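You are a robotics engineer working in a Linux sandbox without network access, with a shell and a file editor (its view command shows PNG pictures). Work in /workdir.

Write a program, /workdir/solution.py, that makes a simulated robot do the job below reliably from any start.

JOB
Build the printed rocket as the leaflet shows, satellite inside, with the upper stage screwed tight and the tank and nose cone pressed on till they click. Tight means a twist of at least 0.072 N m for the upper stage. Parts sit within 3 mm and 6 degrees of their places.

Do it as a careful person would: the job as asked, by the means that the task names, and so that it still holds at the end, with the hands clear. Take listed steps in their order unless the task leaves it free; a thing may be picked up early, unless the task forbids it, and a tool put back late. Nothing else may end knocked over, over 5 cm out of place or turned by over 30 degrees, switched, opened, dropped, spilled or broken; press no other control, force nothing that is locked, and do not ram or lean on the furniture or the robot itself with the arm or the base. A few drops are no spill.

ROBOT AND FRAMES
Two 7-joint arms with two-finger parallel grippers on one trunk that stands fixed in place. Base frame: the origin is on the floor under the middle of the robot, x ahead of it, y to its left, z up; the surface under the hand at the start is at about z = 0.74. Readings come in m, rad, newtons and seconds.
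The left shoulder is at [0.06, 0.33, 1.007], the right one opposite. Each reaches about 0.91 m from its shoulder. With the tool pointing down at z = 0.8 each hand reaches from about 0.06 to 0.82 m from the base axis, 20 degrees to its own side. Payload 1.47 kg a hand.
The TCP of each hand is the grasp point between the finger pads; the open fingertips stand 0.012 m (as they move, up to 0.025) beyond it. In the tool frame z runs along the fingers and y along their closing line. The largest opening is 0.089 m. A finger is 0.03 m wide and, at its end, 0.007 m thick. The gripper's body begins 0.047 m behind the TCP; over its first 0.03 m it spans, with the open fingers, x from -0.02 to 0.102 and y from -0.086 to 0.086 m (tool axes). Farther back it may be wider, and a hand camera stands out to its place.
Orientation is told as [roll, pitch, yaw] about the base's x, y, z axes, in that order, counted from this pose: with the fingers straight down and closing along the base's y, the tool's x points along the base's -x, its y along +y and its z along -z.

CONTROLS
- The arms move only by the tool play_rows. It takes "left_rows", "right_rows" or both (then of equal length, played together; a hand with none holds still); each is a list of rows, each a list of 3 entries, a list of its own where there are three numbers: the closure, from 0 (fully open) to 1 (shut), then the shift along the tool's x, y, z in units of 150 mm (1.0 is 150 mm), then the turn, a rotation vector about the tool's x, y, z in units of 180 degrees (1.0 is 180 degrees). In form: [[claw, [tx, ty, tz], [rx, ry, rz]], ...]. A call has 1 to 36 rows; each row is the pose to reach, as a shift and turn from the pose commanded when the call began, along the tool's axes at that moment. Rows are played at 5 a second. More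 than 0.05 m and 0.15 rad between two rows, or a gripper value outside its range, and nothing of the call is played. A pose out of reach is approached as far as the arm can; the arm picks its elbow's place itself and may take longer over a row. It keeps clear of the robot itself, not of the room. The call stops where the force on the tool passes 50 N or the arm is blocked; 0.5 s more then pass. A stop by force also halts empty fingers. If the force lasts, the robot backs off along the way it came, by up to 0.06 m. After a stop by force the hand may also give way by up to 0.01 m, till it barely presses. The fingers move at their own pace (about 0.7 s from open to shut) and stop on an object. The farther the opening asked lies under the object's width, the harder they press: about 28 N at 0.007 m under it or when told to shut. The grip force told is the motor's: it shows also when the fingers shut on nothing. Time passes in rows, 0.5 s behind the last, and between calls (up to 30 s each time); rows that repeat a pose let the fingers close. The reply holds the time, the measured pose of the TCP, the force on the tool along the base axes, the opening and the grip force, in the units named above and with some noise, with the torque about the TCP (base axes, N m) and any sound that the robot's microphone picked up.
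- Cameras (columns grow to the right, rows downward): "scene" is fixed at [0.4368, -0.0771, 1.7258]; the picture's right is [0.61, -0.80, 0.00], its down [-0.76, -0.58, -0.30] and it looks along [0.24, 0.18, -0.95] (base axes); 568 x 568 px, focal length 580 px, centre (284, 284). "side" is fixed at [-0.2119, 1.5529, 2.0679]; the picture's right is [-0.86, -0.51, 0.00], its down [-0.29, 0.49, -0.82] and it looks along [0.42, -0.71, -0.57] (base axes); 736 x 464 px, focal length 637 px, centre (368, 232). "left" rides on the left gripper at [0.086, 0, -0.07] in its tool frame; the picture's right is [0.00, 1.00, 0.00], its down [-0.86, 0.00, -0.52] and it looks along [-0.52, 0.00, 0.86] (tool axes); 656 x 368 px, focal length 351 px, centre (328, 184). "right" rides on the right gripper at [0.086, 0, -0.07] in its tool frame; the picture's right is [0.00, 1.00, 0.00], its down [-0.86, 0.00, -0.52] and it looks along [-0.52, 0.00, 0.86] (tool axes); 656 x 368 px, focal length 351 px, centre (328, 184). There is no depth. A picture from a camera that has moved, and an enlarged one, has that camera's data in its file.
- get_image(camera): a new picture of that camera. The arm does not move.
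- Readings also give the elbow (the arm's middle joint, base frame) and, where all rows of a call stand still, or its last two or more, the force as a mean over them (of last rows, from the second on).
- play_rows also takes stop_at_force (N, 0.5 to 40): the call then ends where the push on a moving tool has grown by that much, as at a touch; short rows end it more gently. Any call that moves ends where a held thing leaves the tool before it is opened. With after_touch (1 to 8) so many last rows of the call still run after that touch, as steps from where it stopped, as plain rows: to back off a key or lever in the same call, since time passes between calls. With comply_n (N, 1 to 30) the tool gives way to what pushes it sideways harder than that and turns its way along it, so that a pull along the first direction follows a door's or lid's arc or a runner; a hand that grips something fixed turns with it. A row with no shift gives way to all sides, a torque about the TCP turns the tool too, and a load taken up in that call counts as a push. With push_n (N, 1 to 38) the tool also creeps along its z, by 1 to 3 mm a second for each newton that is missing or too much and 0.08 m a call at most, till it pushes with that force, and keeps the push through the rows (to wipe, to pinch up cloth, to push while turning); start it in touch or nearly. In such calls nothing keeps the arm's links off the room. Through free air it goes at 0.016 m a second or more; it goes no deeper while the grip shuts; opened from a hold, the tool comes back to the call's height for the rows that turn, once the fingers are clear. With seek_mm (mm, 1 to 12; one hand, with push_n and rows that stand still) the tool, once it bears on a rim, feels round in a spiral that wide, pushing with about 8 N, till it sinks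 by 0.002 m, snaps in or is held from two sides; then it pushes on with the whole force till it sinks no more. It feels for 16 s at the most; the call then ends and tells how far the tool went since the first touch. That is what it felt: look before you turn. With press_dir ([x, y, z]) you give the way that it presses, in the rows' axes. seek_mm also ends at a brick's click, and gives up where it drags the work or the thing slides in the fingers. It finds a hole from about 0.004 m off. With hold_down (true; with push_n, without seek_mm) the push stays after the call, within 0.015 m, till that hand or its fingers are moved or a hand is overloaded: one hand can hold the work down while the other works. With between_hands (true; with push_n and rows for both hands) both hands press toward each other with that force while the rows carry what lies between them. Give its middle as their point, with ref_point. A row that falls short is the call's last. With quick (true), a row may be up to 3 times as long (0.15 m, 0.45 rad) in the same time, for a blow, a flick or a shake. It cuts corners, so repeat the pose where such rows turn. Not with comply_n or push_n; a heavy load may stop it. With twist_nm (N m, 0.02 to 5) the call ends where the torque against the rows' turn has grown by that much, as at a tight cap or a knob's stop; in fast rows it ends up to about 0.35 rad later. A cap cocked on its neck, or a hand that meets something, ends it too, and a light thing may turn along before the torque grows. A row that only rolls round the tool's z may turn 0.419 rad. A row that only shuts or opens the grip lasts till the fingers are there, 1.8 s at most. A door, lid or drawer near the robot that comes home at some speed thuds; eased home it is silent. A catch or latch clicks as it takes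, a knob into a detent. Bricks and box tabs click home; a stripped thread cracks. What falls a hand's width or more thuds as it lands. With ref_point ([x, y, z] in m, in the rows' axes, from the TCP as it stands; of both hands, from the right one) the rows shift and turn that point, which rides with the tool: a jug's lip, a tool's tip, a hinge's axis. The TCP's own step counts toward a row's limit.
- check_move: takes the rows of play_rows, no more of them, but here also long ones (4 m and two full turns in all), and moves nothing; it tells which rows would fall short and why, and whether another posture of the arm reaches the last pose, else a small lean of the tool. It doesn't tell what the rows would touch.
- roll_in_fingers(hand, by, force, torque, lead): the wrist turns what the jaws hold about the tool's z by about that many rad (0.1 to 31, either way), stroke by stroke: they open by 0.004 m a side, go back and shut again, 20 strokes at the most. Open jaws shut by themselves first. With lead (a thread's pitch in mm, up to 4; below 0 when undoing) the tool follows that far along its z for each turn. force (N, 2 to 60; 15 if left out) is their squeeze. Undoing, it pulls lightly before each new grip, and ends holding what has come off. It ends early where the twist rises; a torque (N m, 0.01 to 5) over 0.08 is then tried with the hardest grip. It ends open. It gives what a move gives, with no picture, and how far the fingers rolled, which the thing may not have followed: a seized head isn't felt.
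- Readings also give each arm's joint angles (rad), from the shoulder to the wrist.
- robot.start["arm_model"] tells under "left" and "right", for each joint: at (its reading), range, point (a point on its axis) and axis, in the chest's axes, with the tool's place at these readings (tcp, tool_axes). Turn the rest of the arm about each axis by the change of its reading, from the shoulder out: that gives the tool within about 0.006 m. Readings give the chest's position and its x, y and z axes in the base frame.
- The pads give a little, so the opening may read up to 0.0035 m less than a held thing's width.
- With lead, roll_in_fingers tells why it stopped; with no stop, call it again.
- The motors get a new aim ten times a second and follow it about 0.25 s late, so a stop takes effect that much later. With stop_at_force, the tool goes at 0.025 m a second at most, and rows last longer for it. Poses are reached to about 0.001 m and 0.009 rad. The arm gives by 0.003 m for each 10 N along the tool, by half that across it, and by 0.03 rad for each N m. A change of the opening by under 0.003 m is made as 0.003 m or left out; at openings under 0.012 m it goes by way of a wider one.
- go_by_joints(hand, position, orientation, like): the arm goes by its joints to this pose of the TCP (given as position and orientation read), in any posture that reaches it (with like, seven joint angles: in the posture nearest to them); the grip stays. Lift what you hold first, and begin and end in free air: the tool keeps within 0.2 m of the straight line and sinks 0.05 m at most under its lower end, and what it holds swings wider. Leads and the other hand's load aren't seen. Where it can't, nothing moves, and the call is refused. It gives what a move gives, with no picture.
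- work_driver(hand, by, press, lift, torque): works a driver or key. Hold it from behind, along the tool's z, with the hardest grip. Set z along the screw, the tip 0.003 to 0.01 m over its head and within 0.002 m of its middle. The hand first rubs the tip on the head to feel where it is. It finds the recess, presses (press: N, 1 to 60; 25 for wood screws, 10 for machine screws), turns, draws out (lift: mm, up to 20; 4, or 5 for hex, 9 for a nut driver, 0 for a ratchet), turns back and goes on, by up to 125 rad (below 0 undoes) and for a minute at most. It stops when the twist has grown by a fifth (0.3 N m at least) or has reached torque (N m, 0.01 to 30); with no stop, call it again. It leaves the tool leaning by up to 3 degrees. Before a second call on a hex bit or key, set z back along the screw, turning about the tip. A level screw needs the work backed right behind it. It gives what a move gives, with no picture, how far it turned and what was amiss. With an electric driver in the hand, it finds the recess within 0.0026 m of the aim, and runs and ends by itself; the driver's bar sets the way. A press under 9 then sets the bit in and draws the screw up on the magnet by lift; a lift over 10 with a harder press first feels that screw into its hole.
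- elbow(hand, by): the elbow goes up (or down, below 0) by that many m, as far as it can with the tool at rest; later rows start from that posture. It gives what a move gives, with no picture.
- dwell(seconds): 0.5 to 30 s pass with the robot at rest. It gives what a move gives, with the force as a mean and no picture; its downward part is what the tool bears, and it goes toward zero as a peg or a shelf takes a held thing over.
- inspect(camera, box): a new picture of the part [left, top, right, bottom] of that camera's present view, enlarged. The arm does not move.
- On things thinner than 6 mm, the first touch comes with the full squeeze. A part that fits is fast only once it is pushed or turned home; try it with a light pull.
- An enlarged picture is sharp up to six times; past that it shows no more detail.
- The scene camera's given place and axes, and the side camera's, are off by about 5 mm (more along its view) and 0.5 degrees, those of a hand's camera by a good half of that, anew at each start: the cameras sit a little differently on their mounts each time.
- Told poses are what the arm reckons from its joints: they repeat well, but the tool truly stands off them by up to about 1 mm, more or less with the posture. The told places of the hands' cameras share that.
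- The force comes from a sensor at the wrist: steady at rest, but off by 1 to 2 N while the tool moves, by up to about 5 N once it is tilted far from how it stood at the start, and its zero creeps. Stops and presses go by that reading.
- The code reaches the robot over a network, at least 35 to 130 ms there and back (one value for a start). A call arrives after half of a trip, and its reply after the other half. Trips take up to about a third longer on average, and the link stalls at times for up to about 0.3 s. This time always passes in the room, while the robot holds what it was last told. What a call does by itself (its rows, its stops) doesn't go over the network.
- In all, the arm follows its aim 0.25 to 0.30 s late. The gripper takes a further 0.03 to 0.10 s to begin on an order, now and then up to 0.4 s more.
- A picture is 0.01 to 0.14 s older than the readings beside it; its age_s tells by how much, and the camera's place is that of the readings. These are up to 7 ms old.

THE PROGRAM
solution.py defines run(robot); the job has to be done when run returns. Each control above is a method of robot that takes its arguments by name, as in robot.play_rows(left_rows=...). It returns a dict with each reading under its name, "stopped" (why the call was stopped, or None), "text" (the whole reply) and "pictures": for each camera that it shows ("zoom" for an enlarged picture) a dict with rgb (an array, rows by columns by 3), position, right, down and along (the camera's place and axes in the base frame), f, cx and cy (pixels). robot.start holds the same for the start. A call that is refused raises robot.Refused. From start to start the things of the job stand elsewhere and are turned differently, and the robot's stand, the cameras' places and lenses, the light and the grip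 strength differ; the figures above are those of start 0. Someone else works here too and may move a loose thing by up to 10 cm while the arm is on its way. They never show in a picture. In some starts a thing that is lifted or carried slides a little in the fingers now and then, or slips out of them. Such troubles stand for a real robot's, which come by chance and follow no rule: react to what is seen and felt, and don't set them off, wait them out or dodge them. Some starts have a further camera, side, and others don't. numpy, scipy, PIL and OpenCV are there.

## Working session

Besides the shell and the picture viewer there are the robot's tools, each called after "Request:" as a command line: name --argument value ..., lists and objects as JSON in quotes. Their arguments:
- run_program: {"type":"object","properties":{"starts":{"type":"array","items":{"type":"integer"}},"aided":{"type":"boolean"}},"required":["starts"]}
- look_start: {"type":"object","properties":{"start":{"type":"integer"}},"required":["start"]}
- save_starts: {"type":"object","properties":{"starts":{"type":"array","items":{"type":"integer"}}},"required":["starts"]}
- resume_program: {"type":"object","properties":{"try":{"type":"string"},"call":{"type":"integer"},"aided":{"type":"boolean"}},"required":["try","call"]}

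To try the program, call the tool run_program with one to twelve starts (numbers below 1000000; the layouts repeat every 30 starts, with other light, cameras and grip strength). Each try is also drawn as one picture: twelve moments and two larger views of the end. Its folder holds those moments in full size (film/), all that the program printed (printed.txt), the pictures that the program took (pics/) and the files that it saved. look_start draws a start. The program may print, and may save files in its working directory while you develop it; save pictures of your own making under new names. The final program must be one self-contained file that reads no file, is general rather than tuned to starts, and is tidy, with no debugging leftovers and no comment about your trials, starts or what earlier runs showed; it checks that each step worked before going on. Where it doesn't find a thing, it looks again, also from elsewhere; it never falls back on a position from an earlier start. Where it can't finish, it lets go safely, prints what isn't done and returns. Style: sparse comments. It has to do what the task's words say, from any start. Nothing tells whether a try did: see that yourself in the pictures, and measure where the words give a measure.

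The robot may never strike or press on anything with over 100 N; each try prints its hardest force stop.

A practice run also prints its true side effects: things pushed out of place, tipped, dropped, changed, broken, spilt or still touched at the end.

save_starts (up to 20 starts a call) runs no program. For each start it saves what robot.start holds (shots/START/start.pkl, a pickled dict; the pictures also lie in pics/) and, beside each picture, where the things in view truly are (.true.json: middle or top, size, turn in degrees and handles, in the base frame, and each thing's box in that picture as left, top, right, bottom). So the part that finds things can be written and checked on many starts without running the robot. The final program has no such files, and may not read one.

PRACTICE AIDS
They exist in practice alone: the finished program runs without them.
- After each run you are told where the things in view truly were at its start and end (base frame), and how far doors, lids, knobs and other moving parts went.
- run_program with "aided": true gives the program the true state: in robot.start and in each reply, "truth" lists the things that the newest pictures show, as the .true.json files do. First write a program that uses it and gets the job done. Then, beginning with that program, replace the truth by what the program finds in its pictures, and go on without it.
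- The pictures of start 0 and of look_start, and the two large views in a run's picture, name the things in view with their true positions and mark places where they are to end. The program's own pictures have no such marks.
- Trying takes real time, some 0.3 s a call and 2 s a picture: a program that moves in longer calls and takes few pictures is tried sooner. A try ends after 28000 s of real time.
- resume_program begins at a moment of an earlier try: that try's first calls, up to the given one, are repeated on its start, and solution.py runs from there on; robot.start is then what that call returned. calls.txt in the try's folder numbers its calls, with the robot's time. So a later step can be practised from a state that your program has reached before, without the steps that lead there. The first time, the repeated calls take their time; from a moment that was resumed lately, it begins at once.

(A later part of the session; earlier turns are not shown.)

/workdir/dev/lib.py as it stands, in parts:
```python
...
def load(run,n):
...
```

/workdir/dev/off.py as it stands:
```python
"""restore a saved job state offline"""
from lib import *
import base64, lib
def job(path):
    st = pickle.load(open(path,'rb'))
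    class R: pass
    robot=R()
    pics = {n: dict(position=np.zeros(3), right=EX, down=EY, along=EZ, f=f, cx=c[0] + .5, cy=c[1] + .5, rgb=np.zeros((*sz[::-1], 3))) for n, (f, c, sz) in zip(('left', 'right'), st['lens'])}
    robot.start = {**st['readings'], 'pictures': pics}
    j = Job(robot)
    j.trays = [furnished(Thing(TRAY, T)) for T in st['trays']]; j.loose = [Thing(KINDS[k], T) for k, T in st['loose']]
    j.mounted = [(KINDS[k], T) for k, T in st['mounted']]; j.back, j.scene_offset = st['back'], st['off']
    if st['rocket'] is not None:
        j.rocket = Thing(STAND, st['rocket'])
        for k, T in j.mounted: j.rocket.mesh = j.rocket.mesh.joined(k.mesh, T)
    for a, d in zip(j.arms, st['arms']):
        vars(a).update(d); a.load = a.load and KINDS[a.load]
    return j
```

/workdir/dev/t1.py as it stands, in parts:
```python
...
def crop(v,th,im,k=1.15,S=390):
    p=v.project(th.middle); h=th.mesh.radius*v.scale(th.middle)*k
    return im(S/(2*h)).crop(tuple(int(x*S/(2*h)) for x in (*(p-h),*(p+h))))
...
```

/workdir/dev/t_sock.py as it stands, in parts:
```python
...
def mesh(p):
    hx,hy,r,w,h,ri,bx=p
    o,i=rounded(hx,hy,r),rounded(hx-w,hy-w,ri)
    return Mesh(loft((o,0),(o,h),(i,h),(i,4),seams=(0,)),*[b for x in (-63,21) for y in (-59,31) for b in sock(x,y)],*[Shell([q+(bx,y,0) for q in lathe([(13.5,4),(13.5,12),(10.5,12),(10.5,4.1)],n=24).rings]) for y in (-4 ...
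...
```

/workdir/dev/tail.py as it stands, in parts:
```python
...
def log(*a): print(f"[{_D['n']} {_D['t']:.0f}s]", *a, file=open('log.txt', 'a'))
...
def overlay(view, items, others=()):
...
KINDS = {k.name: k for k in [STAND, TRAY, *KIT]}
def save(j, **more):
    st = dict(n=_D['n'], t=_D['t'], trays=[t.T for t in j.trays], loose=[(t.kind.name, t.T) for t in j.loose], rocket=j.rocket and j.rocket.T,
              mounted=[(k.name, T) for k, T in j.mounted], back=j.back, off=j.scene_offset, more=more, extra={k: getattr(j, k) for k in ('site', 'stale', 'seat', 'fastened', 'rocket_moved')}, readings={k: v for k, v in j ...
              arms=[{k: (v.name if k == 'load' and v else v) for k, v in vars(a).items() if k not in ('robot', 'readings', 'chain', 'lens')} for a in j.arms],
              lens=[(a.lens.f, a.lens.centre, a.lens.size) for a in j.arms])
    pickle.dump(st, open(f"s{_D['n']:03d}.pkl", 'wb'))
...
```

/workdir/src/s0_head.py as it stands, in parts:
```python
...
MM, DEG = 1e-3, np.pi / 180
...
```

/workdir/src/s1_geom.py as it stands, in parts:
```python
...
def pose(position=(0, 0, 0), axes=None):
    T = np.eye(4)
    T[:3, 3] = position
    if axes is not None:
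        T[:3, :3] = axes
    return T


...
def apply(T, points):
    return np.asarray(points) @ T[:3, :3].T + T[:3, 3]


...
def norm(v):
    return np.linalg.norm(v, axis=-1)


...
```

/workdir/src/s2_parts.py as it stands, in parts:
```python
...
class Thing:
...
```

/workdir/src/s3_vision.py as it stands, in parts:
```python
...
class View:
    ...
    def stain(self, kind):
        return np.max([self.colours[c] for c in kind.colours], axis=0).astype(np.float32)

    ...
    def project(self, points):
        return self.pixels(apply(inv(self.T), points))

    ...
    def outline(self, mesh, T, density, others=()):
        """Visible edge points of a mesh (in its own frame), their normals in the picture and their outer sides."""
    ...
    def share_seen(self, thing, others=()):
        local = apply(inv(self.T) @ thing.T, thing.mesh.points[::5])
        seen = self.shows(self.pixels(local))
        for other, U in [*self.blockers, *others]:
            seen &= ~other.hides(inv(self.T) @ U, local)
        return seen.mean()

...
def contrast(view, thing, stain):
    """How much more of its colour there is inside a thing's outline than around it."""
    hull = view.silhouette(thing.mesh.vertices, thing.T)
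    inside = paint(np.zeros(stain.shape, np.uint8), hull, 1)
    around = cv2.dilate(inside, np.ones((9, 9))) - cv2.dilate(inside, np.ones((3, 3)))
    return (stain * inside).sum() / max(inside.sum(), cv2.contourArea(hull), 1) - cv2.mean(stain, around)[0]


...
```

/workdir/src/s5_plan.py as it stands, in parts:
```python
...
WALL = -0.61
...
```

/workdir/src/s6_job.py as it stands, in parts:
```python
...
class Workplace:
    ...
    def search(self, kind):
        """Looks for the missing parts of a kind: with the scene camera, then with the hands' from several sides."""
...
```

```bash
cd /workdir
grep -h "PHANTOM" -B1 runs/036_*/log.txt | grep EXAMINE | sed -E 's/.*EXAMINE ([a-z ]+ [0-9.]+).*/\1/' | tr '\n' ','; echo; for s in 5 15 18; do echo "== $s"; grep -aE "booster" runs/036_start$s/log.txt | cut -c1-150 | head -14; done
```

```text
fin 0.58,tank 0.18,nose cone 0.60,fin 0.44,collar 0.75,collar 0.70,fin 0.25,fin 0.47,fin 0.53,fin 0.57,booster 0.36,fin 0.46,booster 0.30,
== 5
[13 45s] will drop [np.str_('nose cone'), np.str_('satellite'), np.str_('upper stage'), np.str_('booster')]
[130 324s] DROP booster 4 [451.4  34.6 852.7][-0.2 -0.2 47.1]
[150 360s] EXAMINE booster 0.15 [146, 148, 150] [430.7 -13.4 891.3] [442.1 -27.4 928.4][132.2 160.6  11.3]
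[169 428s] !! the booster is no longer where it was
[188 466s] EXAMINE booster 0.26 [184, 186, 188] [413.  -10.5 863.9] [426.7   1.3 901. ][-129.5  149.2  139.7]
[223 580s] !! the booster does not go in
[241 621s] !! the booster does not go in
[259 664s] !! the booster does not go in
[280 706s] seat booster True 0.62 [-0.45 -0.38  1.13] 0.9
[280 706s] MOUNTED booster -1.6 -> -1.6
[286 716s] EXAMINE booster 0.30 [282, 284, 286] [429.3  11.8 868.8] [415.9  -5.4 903.8][  46.   142.3 -151.5]
[286 716s] PHANTOM TEST booster False
[302 781s] seat booster True 0.67 [ 0.09  0.38 -0.02] 0.7
[302 781s] MOUNTED booster 31.5 -1.1 -> -1.1
== 15
[22 79s] will drop [np.str_('booster'), np.str_('fin'), np.str_('upper stage'), np.str_('satellite')]
[206 495s] DROP booster 4 [419.9  29.3 854.5][-0.2  0.2 45. ]
[218 528s] EXAMINE booster 0.30 [214, 216, 218] [383.   -7.7 865.9] [396.1   1.4 904. ][-137.3  151.4  152.8]
[222 562s] !! the booster is no longer where it was
[233 592s] EXAMINE booster 0.25 [229, 231, 233] [382.3 -13.9 864.8] [394.7   1.2 901.2][-121.6  146.4  147. ]
[257 686s] !! the booster does not go in
[275 748s] !! the booster does not go in
[293 799s] !! the booster does not go in
[316 840s] seat booster True 0.68 [-0.06 -0.52 -0.61] 0.7
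[316 840s] MOUNTED booster -1.1 -> -1.1
[331 874s] seat booster True 0.72 [ 0.09 -0.2  -0.55] 0.8
[331 874s] MOUNTED booster -1.1 -> -1.1
== 18
[13 48s] will drop [np.str_('collar'), np.str_('booster'), np.str_('upper stage'), np.str_('fin')]
[137 318s] DROP booster 8 [363.1 -19.6 853.8][   0.3   -0.1 -135.1]
[156 349s] EXAMINE booster 0.17 [152, 154, 156] [407.8   5.2 871.4] [372.   22.1 883.4][ -29.3  101.4 -145.1]
[172 422s] refind failed booster
[178 428s] EXAMINE booster 0.14 [174, 176, 178] [376.3 -55.2 796.3] [378.1 -41.5 835.2][-78.5 164.   67.9]
[178 428s] !! the booster is no longer where it was
[196 484s] EXAMINE booster 0.21 [192, 194, 196] [406.7   0.7 874. ] [436.5  -5.2 846.1][169.3  40.8 177.3]
[265 700s] !! cannot see how the booster sits in the fingers
[269 714s] seat booster True 0.78 [-0.01 -0.87  0.15] 0.1
[269 714s] MOUNTED booster
[272 722s] !! cannot reach a place for the booster
[278 742s] !! the booster has to be taken anew
[291 766s] seat booster True 0.71 [ 0.07 -0.    0.05] 0.5
[291 766s] MOUNTED booster -0.8 -> -0.8
```

```bash
cd /workdir/dev && cat > t_ph.py <<'E'
from off import *
import re,time
def cases(pat='036'):
  for d in sorted(glob.glob(f'/workdir/runs/{pat}_*')):
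    run=os.path.basename(d); L=open(d+'/log.txt',errors='ignore').read().split('\n')
    for i,l in enumerate(L):
        m=re.search(r'EXAMINE ([a-z ]+) ([0-9.]+) \[([0-9, ]+)\] \[(.*?)\] \[(.*?)\]\[(.*?)\]',l)
        if not m: continue
        ids=[int(n) for n in m[3].split(',')]
        e=np.array(m[6].split(),float); p=np.array(m[5].split(),float)*MM; mid=np.array(m[4].split(),float)*MM; kind=KINDS[m[1]]
        T=min((pose(p,Rotation.from_euler(s,e,degrees=True).as_matrix()) for s in ('ZYZ','xyz')),key=lambda T:norm(apply(T,kind.mesh.middle)-mid)+1e-4*(T[2,2]<.99 and abs(e[1])<9))
        f=[f for f in sorted(glob.glob(f'{d}/s[0-9]*.pkl')) if int(f[-7:-4])<=ids[0]][-1]
        f2=[f for f in sorted(glob.glob(f'{d}/s[0-9]*.pkl')) if int(f[-7:-4])>=ids[-1]]
        ph='PHANTOM' in L[i+1]
        yield run,ids,kind,float(m[2]),T,(f2[0] if ph and f2 else f),ph
if __name__=='__main__':
  tiles=[]
  for run,ids,kind,q,T,f,ph in cases():
    j=job(f); th=Thing(kind,T)
    if norm((th.middle-j.rocket.middle)[:2])>.09: continue
    try: views=[load(run,n) for n in ids]
    except Exception: continue
    o=[(j.rocket.mesh,j.rocket.T)]
    seen=[v.share_seen(th,o) for v in views]
    n=[len(v.outline(kind.mesh,T,45,o)[0])/max(1,len(v.outline(kind.mesh,T,45)[0])) for v in views]
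    con=[contrast(v,th,v.stain(kind)) for v in views]
    print(run[4:],ids[0],kind.name[:5],'PH' if ph else '  ',q,np.round((th.middle-j.rocket.T[:3,3])*1e3),round(th.tilt/DEG),'vis',np.round(n,2),'con',np.round(con,2))
    if ph and q>.5:
        v=views[0]; im=overlay(v,[(th.mesh,T)],up=2,others=o); c=(v.project(th.middle)*2).astype(int); tiles.append(np.array(im.crop((c[0]-115,c[1]-115,c[0]+115,c[1]+115))))
  Image.fromarray(np.hstack(tiles)).save('/workdir/v/a.png')
E
rm -f ../v/a.png; python3 t_ph.py | sed 's/  */ /g'
```

```text
start12 120 fin PH 0.58 [-0. 33. 57.] 83 vis [0.72 0.73 0.74] con [0.55 0.57 0.63]
start12 154 tank PH 0.18 [ 3. 4. 60.] 150 vis [0.82 0.77 0.9 ] con [0. 0.02 0. ]
start12 359 nose PH 0.6 [ 1. -2. 174.] 4 vis [0.55 0.4 0.41] con [-0. 0. 0.]
start15 76 fin 0.41 [ 1. 32. 57.] 79 vis [0.41 0.73 0.71] con [0.14 0.49 0.47]
start15 86 fin 0.73 [-42. 31. 23.] 138 vis [1. 1. 0.72] con [0.81 0.94 0.61]
start15 124 fin PH 0.44 [-0. 33. 58.] 80 vis [0.61 0.75 0.79] con [0.38 0.53 0.59]
start15 214 boost 0.3 [ -6. -5. 126.] 151 vis [0.8 0.65 0.46] con [-0.19 -0.24 -0.24]
start15 229 boost 0.25 [ -7. -11. 125.] 146 vis [0.87 0.84 0.52] con [-0.16 -0.23 -0.26]
start15 335 colla PH 0.75 [ 1. -0. 128.] 180 vis [0.88 0.89 0.86] con [-0.03 -0.08 -0.01]
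start15 381 upper 0.36 [ 1. 2. 122.] 147 vis [0.16 0.15 0.18] con [-0.25 -0.12 -0.28]
start15 455 upper 0.3 [ -2. 1. 125.] 149 vis [0.37 0.34 0.32] con [-0.1 -0.08 -0.26]
start15 529 upper 0.45 [ -3. 1. 129.] 148 vis [0.4 0.62 0.46] con [-0.35 -0.24 -0.35]
start15 602 upper 0.45 [ -3. 0. 130.] 146 vis [0.44 0.51 0.5 ] con [-0.4 -0.27 -0.36]
start15 609 upper 0.58 [ -1. 0. 126.] 178 vis [0.39 0.39 0.39] con [-0.3 -0.25 -0.35]
start15 615 upper 0.54 [ -1. 0. 126.] 178 vis [0.4 0.39 0.39] con [-0.36 -0.23 -0.31]
start18 152 boost 0.17 [ 21. 2. 132.] 101 vis [0.87 0.89 0.76] con [-0.06 -0.11 -0.04]
start18 174 boost 0.14 [-10. -58. 57.] 164 vis [0.74 0.94 1. ] con [-0. 0.07 -0.07]
start18 192 boost 0.21 [ 20. -2. 134.] 41 vis [0.81 1. 0.87] con [-0.12 -0.09 -0.07]
start18 293 colla PH 0.7 [ -0. 0. 128.] 180 vis [0.89 0.89 0.89] con [-0.03 -0.09 -0.03]
start18 322 colla 0.65 [ 8. -8. 156.] 50 vis [1. 1. 1.] con [0.59 0.59 0.58]
start18 337 colla 0.19 [ 16. -13. 145.] 89 vis [0.98 0.97 0.96] con [-0.07 -0.07 -0.03]
start18 404 upper 0.45 [ -1. -3. 130.] 143 vis [0.44 0.47 0.46] con [-0.18 -0.17 -0.11]
start18 480 upper 0.72 [ 1. 0. 126.] 179 vis [0.4 0.39 0.4 ] con [-0.28 -0.23 -0.15]
start18 486 upper 0.77 [ 0. 0. 126.] 179 vis [0.39 0.4 0.4 ] con [-0.16 -0.26 -0.29]
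start18 492 upper 0.66 [ 0. 0. 126.] 179 vis [0.4 0.4 0.39] con [-0.29 -0.26 -0.17]
start18 498 upper 0.79 [ 0. 0. 126.] 179 vis [0.39 0.39 0.38] con [-0.17 -0.26 -0.3 ]
start18 504 upper 0.79 [ 0. 0. 126.] 179 vis [0.38 0.39 0.39] con [-0.29 -0.25 -0.17]
start2 69 fin 0.36 [14. 26. 60.] 120 vis [0.49 0.83 0.88] con [0.23 0.31 0.26]
start2 293 upper 0.69 [ 0. 0. 126.] 178 vis [0.4 0.4 0.4] con [-0.32 -0.27 -0.31]
start2 299 upper 0.63 [ 0. 0. 126.] 178 vis [0.4 0.39 0.39] con [-0.34 -0.29 -0.35]
start2 305 upper 0.73 [ 0. 0. 126.] 178 vis [0.39 0.39 0.4 ] con [-0.35 -0.29 -0.34]
start2 311 upper 0.54 [ 0. 0. 126.] 178 vis [0.4 0.39 0.39] con [-0.33 -0.29 -0.34]
start2 317 upper 0.67 [ 0. 0. 126.] 178 vis [0.39 0.39 0.4 ] con [-0.35 -0.3 -0.34]
start2 323 upper 0.74 [ 0. 0. 126.] 178 vis [0.4 0.39 0.39] con [-0.34 -0.3 -0.34]Traceback (most recent call last):
  File "/workdir/dev/t_ph.py", line 18, in <module>
    for run,ids,kind,q,T,f,ph in cases():
                                 ~~~~~^^
  File "/workdir/dev/t_ph.py", line 12, in cases
    f=[f for f in sorted(glob.glob(f'{d}/s[0-9]*.pkl')) if int(f[-7:-4])<=ids[0]][-1]
      ~~~~~~~~~~~~~~~~~~~~~~~~~~~~~~~~~~~~~~~~~~~~~~~~~~~~~~~~~~~~~~~~~~~~~~~~~~~^^^^
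IndexError: list index out of range
```

View /workdir/v/a.png

```text
The path /workdir/v/a.png does not exist. Please provide a valid path.
```

```bash
cd /workdir && ls && wc -l src/*.py && md5sum solution_v1.txt solution.py
```

```text
__pycache__
build.py
dev
ls_true.py
mont.py
pics
runs
shots
sm.sh
solution.py
solution_v1.txt
src
src_bak1
src_bak2
src_bak3
src_bak4
src_bak5
src_bak6
start0
tr.sh
v
   20 src/s0_head.py
  184 src/s1_geom.py
  143 src/s2_parts.py
  371 src/s3_vision.py
  193 src/s4_arm.py
  183 src/s5_plan.py
  213 src/s6_job.py
  265 src/s7_hands.py
  259 src/s8_job.py
    7 src/s9_run.py
 1838 total
393e5894afea3f19ffaae59540fc5937  solution_v1.txt
b328d320a9cbc990a97b038761ac3c0f  solution.py
```

```bash
cd /workdir && cat src/s0_head.py src/s1_geom.py src/s2_parts.py
```

```text
"""Builds the printed rocket: fins, tank, boosters, collar, upper stage, satellite, nose cone.

Parts are found by fitting their edge models to the pictures. The stand is drawn to where
both hands reach it from above, and a part that lies is set upright by passing it from hand
to hand. Each part is measured in the fingers, felt into its place and checked there.
"""
from collections import namedtuple
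from functools import cached_property, lru_cache
from heapq import heappop, heappush
from itertools import chain, islice, product, takewhile

import cv2
import numpy as np
from scipy.optimize import least_squares
from scipy.spatial import ConvexHull, cKDTree
from scipy.spatial.transform import Rotation

MM, DEG = 1e-3, np.pi / 180
EX, EY, EZ = np.eye(3)
TABLE = 0.74
# ---------------------------------------------------------------- geometry

def rot(vector):
    return Rotation.from_rotvec(vector).as_matrix()


def rotvec(matrix):
    return Rotation.from_matrix(matrix).as_rotvec()


def pose(position=(0, 0, 0), axes=None):
    T = np.eye(4)
    T[:3, 3] = position
    if axes is not None:
        T[:3, :3] = axes
    return T


def frame(position, axes):
    return pose(position, Rotation.from_matrix(np.transpose(axes)).as_matrix())


def shift(x=0.0, y=0.0, z=0.0):
    return pose((x, y, z))


def turn(axis, angle):
    return pose(axes=rot(np.asarray(axis, float) * angle))


def inv(T):
    return pose(-T[:3, :3].T @ T[:3, 3], T[:3, :3].T)


def apply(T, points):
    return np.asarray(points) @ T[:3, :3].T + T[:3, 3]


def from_twist(twist):
    return pose(twist[:3], rot(twist[3:]))


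def to_twist(T):
    return np.r_[T[:3, 3], rotvec(T[:3, :3])]


def norm(v):
    return np.linalg.norm(v, axis=-1)


def unit(v):
    return np.asarray(v, float) / norm(v)


def wrap(angle, period=2 * np.pi):
    return (angle + period / 2) % period - period / 2


def bearing(v):
    return float(np.arctan2(v[1], v[0]))


def angle_between(a, b):
    return float(np.arccos(np.clip(unit(a) @ unit(b), -1, 1)))


def apart(A, B):
    """Distance and angle between two poses."""
    return norm(A[:3, 3] - B[:3, 3]), norm(rotvec(A[:3, :3].T @ B[:3, :3]))


def swing(a, b):
    """The smallest turn that takes direction a to direction b."""
    axis = np.cross(a, b)
    return turn(axis / (norm(axis) + 1e-12), angle_between(a, b))


def turned_about(point, R, T):
    return pose(point) @ R @ pose(-np.asarray(point)) @ T


def upright(T):
    """The pose set level on the table."""
    return shift(T[0, 3], T[1, 3], TABLE) @ turn(EZ, bearing(T[:3, 0]))


# ---------------------------------------------------------------- meshes

Shell = namedtuple('Shell', 'rings stripes seams', defaults=((), ()))


class Mesh:
    """Closed shells lofted through rings of points (mm). Stripes show as edges, seams never do."""

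    def __init__(self, *shells):
        self.shells = shells
        vertices, faces, ring_of, stripes, seams = [], [], [], [], []
        for shell in shells:
            first, n = len(vertices), len(shell.rings[0])
            vertices.extend(np.concatenate(shell.rings))
            index = first + np.arange(len(shell.rings) * n).reshape(-1, n)
            faces += [list(index[0, ::-1]), list(index[-1])]
            for low, high in zip(index, index[1:]):
                faces += [[low[i - 1], low[i], high[i], high[i - 1]] for i in range(n)]
            ring_of.extend(np.repeat(index[:, 0], n))
            stripes += [index[k, 0] for k in shell.stripes]
            seams += [index[k, 0] for k in shell.seams]
        self.vertices = np.array(vertices) * MM
        self.sides = np.array([(f[i - 1], f[i]) for f in faces for i in range(len(f))])
        self.side_face = np.array([k for k, f in enumerate(faces) for _ in f])
        self.anchors = self.vertices[[f[0] for f in faces]]
        normals = np.zeros((len(faces), 3))
        np.add.at(normals, self.side_face, np.cross(*self.vertices[self.sides.T]))
        self.normals = normals / (norm(normals)[:, None] + 1e-15)
        order = np.lexsort(np.sort(self.sides, axis=1).T)
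        self.edges = self.sides[order[::2]]
        self.edge_faces = self.side_face[order].reshape(-1, 2)
        a, b = np.array(ring_of)[self.edges.T]
        bend = np.einsum('ij,ij->i', *self.normals[self.edge_faces.T])
        along = np.diff(self.vertices[self.edges], axis=1)[:, 0]
        convex = np.einsum('ij,ij->i', np.cross(*self.normals[self.edge_faces.T]), along) > 0
        self.creased = (convex & (bend < np.cos(38 * DEG))) | ((a == b) & np.isin(a, stripes))
        self.shown = ~((a == b) & np.isin(a, seams))
        self.middle = (self.vertices.min(0) + self.vertices.max(0)) / 2
        self.radius = norm(self.vertices - self.middle).max()

    @cached_property
    def points(self):
        """Points along all edges, a few millimetres apart."""
        ends = self.vertices[self.edges]
        points = np.concatenate([np.linspace(a, b, int(norm(b - a) / 0.002) + 2) for a, b in ends])
        return points[np.unique(np.floor(points / 0.003), axis=0, return_index=True)[1]]

    def joined(self, other, T):
        """This mesh with another one set at a pose."""
        moved = [shell._replace(rings=apply(T, np.array(shell.rings) * MM) / MM) for shell in other.shells]
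        return Mesh(*self.shells, *moved)

    def outline(self, eye):
        """The edges that face an eye point, each with its outer side: 1 or -1 on the contour, 0 on a crease."""
        front = np.einsum('ij,ij->i', self.normals, eye - self.anchors) > 0
        a, b = front[self.edge_faces.T]
        seen = self.shown & ((a != b) | (self.creased & a & b))
        return self.edges[seen], (1 * a - b)[seen]

    def hides(self, T, points):
        """Which camera-frame points lie behind the mesh, T being its pose in the camera."""
        vertices = apply(T, self.vertices)
        hidden = np.zeros(len(points), bool)
        if vertices[:, 2].min() < 0.005:
            return hidden
        flat, q = vertices[:, :2] / vertices[:, 2:], points[:, :2] / points[:, 2:]
        near = np.flatnonzero(((q > flat.min(0)) & (q < flat.max(0))).all(axis=1))
        if not len(near):
            return hidden
        normals = self.normals @ T[:3, :3].T
        offsets = np.einsum('ij,ij->i', normals, apply(T, self.anchors))
        facing = offsets[self.side_face] < 0
        a, b = flat[self.sides[facing].T].astype(np.float32)
        front, starts = np.unique(self.side_face[facing], return_index=True)
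        x, y = q[near].T.astype(np.float32)[:, :, None]
        slope = (b[:, 0] - a[:, 0]) / (b[:, 1] - a[:, 1] + 1e-12)
        crossed = ((a[:, 1] > y) != (b[:, 1] > y)) & (x < a[:, 0] + (y - a[:, 1]) * slope)
        inside = np.logical_xor.reduceat(crossed, starts, axis=1)
        height = points[near] @ normals[front].T - offsets[front]
        hidden[near] = (inside & (height < -0.05 * MM)).any(axis=1)
        return hidden


def lathe(profile, n=36, x=0, y=0, **marks):
    a = np.arange(n) * 2 * np.pi / n
    return Shell([np.c_[x + r * np.cos(a), y + r * np.sin(a), np.full(n, z)] for r, z in profile], **marks)


def loft(*levels, **marks):
    return Shell([np.c_[np.array(outline, float), np.full(len(outline), z)] for outline, z in levels], **marks)


def rectangle(x0, x1, y0, y1):
    return [(x0, y0), (x1, y0), (x1, y1), (x0, y1)]


def block(x0, x1, y0, y1, z0, z1):
    return loft((rectangle(x0, x1, y0, y1), z0), (rectangle(x0, x1, y0, y1), z1))
# ---------------------------------------------------------------- the kit

def slotted(*angles):
    """Cross-section of a 48 mm body with T-slots."""
    outline, gap, span = [], np.arcsin(2.35 / 24), 2 * np.pi / len(angles)
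    slot = np.array([18.9 - 2.35j, 18.9 - 4.35j, 15 - 4.35j, 15 + 4.35j, 18.9 + 4.35j, 18.9 + 2.35j])
    arc = 24 * np.exp(1j * np.linspace(gap, span - gap, 40 // len(angles)))
    for angle in angles:
        outline.extend(np.r_[slot, arc] * np.exp(1j * angle * DEG))
    return np.c_[np.real(outline), np.imag(outline)]


def rail(back, z0, z1):
    """The head of a T-rail, tapered at its lower end."""
    head = rectangle(back, back + 3.2, -4, 4)
    return loft((rectangle(back + 0.8, back + 2.4, -2.8, 2.8), z0), (head, z0 + 3), (head, z1))


def rounded(half_x, half_y, radius):
    arc = np.linspace(0, np.pi / 2, 6)
    return [(sx * (half_x - radius) + radius * np.cos(a), sy * (half_y - radius) + radius * np.sin(a))
            for k, (sx, sy) in enumerate([(1, 1), (-1, 1), (-1, -1), (1, -1)]) for a in arc + k * np.pi / 2]


# A way to grip: a point of the part (mm) that lies `depth` behind the fingertips, the width there,
# the tool's spins about the part's z and pitches about the closing line (degrees), the opening to
# ask for (a hard grip would ride up a tapered part), a slant of it all about the part's y, and
# how far from the middle of the pads the point may lie.
Hold = namedtuple('Hold', 'point depth width spins pitches shut slant asides', defaults=(0, 0, (0,)))
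ALL_ROUND, FROM_TOP, FROM_SIDE = range(0, 360, 10), (0, -8, 8, -16, 16, -26, 26), range(-70, -190, -11)


class Kind:
    """A sort of thing. `period` is the turn about its z after which it looks the same, 0 if round.

    It is mounted by its `holds`, handed over by its `passes` and got out of a corner by its `makeshifts`.
    """

    def __init__(self, name, mesh, colours, period, rests=(), holds=(), passes=(), makeshifts=()):
        self.name, self.mesh, self.colours, self.period = name, mesh, colours, period
        self.rests = [turn(EY, tilt * DEG) @ turn(EZ, spin * DEG) for tilt, spin in ((0, 0), *rests)]
        self.holds, self.passes, self.makeshifts = holds, passes, makeshifts


STAND = Kind('stand', Mesh(
    lathe([(64.9, 0), (64.9, 11)], n=72, seams=(0,)),
    loft((slotted(45, 135, 225, 315), 27), (slotted(45, 135, 225, 315), 74)),
    loft((rectangle(-10, 10, -6, 6), 74), (rectangle(-10, 10, -6, 6), 84), (rectangle(-8.5, 8.5, -4.5, 4.5), 86))),
    ('black',), np.pi, holds=[Hold((0, 0, 60), 17, 48, (0, 90, 180, 270), FROM_TOP)])
FIN = Kind('fin', Mesh(
    Shell([np.array([(x, y, z) for x, z in [(1.6, 0), (47, 0), (47, 14.5), (19, 41), (9.7, 45), (1.6, 45)]])
           for y in (2, -2)]),
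    rail(0, 0, 45)),
    ('red',), 2 * np.pi, rests=[(90, 87), (90, -87), (-90, 0), (136.6, 0)],
    holds=[Hold((28.5, 0, 32), 10, 4, (0,), (0, 8, 16))],
    passes=[*[Hold(point, 2, width, (90, 270), (-90,), slant=slant + half_turn) for half_turn in (0, 180)
              for point, width, slant in [((23.5, 0, 4), 47, 0), ((23.5, 0, 13), 47, 0), ((23.5, 0, -5), 47, 0),
                                          ((4, 0, 22.5), 45, 90), ((-6, 0, 22.5), 45, 90), ((15, 0, 22.5), 45, 90),
                                          ((14.7, 0, 15.5), 43, -46.6)]],
            Hold((32, 0, 1), 12, 4, (0, 180), (90, -90)), Hold((30, 0, 10), 0, 4, (0, 180), (135, -135, 180)),
            Hold((8, 0, 10), 0, 8, (0, 180), (-90, -113, -137, -160, 90, 113, 137, 160))])
BOOSTER = Kind('booster', Mesh(
    lathe([(10, 0), (10, 10), (10, 16), (10, 68), (7, 76), (2, 82)], n=24, stripes=(1, 2)),
    rail(-19.65, 36, 75), block(-18, -7, -2, 2, 36, 75)),
    ('white',), 2 * np.pi, rests=[(90, 108), (90, -108)],
    holds=[Hold((7, 0, 62), 12, 20, (0,), FROM_TOP)], passes=[Hold((0, 0, 18), 7, 20, ALL_ROUND, FROM_SIDE)],
    makeshifts=[Hold((0, 0, 18), 3, 20, ALL_ROUND, (-90,), asides=(0, 12, 22)),
                Hold((-4.8, 0, 55), 2.5, 29.7, (90, 270), (-90,), asides=(0, -10, 10, -22)),
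                Hold((0, 0, 41), 3, 82, (90,), ALL_ROUND, slant=90, asides=(0, -11, 11))])
TANK = Kind('tank', Mesh(
    lathe([(24, 0), (24, 20)], seams=(1,)), loft((slotted(0, 180), 20), (slotted(0, 180), 60), seams=(0,)),
    lathe([(8, 60), (8, 81), (6.3, 83.9)], n=24)),
    ('orange',), np.pi, rests=[(90, 0)],
    holds=[Hold((0, 0, 44), 14, 48, ALL_ROUND, FROM_TOP)], passes=[Hold((0, 0, 20), 10, 48, ALL_ROUND, FROM_SIDE)])
COLLAR = Kind('collar', Mesh(
    lathe([(8.35, 0), (24, 0), (18.65, 12), (9.2, 12), (8.35, 11.2), (8.35, 0.1)], stripes=(0,))),
    ('black',), 0, rests=[(180, 0)],
    holds=[Hold((0, 0, 2), 1.4, 46, ALL_ROUND, FROM_TOP[:5], shut=40.5)],
    passes=[Hold((0, 0, 0), 6, 47, ALL_ROUND, (-180,))],
    makeshifts=[Hold((0, 0, 0), 6, 47, ALL_ROUND, (46, -46, 75, -75, 105, -105, 135, -135))])
UPPER = Kind('upper stage', Mesh(
    lathe([(19, 0), (19, 18), (19, 24.4), (19, 32), (15.4, 32), (15.4, 39.2), (14.6, 40), (9.2, 40), (8.35, 39.2),
           (8.35, 32)], stripes=(1, 2))),
    ('white', 'blue'), 0, rests=[(90, 0), (180, 0)],
    holds=[Hold((0, 0, 24), 10, 38, ALL_ROUND, (0,))], passes=[Hold((0, 0, 10), 8, 38, ALL_ROUND, FROM_SIDE)])
SATELLITE = Kind('satellite', Mesh(
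    lathe([(7.9, 0), (7.9, 9.1), (7.9, 16.1), (7.9, 18.2), (5, 21.9), (0.3, 24)], n=24, stripes=(1, 2))),
    ('yellow', 'blue'), 0, rests=[(90, 0)],
    holds=[Hold((0, 0, 18), 5, 16, ALL_ROUND, FROM_TOP[:3])], passes=[Hold((0, 0, -7), 6, 16, ALL_ROUND, (-90,))],
    makeshifts=[Hold((0, 0, 9), 3, 16, ALL_ROUND, (-90,), asides=(0, -14, 14)),
                Hold((0, 0, 12), 4, 24, (90,), ALL_ROUND, slant=90, asides=(0, -12, 12))])
CONE = Kind('nose cone', Mesh(
    lathe([(15.9, 20), (15.9, 0.8), (16.7, 0), (19, 0), (19, 26), (17.3, 35.9), (13.5, 45), (6.8, 54.8), (0.85, 59)])),
    ('red',), 0, rests=[(90, 0), (101, 0), (112, 0)],
    holds=[Hold((0, 0, 20), 9, 38, ALL_ROUND, FROM_TOP)], passes=[Hold((0, 0, 12), 8, 38, ALL_ROUND, FROM_SIDE)])
TRAY = Kind('tray', Mesh(
    loft((rounded(117.5, 107.5, 9), 0), (rounded(117.5, 107.5, 9), 14), seams=(0,))),
    ('grey',), np.pi)
SECTION_TRAY = Mesh(loft(*[(rounded(119.5 - wall, 109.5 - wall, 11 - wall), z)
                           for wall, z in ((0, 0), (0, 14), (3, 14), (3, 4))], seams=(0, 3)))
FIN_TRAY = Mesh(*SECTION_TRAY.shells,
                *[block(x, x + 3.2, y - 10, y + 10, 4, 12.5) for x in (-67.5, -59.7, 16.5, 24.3) for y in (-59, 31)],
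                *[lathe([(13.5, 4), (13.5, 12), (10.5, 12), (10.5, 4.1)], 24, 80, y) for y in (-45, 45)])
KIT = {FIN: 4, TANK: 1, BOOSTER: 2, COLLAR: 1, UPPER: 1, SATELLITE: 1, CONE: 1}
TRAY_FLOOR = 4 * MM


class Thing:
    def __init__(self, kind, T, quality=0.0, mesh=None):
        self.kind, self.mesh, self.T, self.quality = kind, mesh or kind.mesh, T, quality
        self.examined = False

    @property
    def middle(self):
        return apply(self.T, self.mesh.middle)

    @property
    def tilt(self):
        return angle_between(self.T[:3, 2], EZ)


# One step of the leaflet: the part, its places on the stand, and the heights above its place (mm)
# at which it is clear of everything, at which it enters, and at which it rests until it is fastened.
Step = namedtuple('Step', 'kind seats clear entry rest')


def seats(angles, radius, height):
    return [turn(EZ, a * DEG) @ shift(radius * MM, 0, height * MM) for a in angles]


STEPS = [
    *[Step(FIN, seats([a], 15.35, 28), 46, 46, 0) for a in (45, 135, 225, 315)],
    Step(TANK, seats((0, 180), 0, 74), 12, 12, 0.7),
    *[Step(BOOSTER, seats([a], 35, 58), 40, 40, 0) for a in (0, 180)],
    Step(COLLAR, seats(ALL_ROUND, 0, 134), 24, 24, 0),
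    Step(UPPER, seats(ALL_ROUND, 0, 146), 12, 12, 6),
    Step(SATELLITE, seats(ALL_ROUND, 0, 178), 8, 8, 0),
    Step(CONE, seats(ALL_ROUND, 0, 178), 24, 8, 0.5)]


def hover_over(step):
    """Where a part waits before it goes in, seen from its seat."""
    return shift(x=6 * MM * (step.kind in (FIN, BOOSTER)), z=(step.clear + 10) * MM)
```

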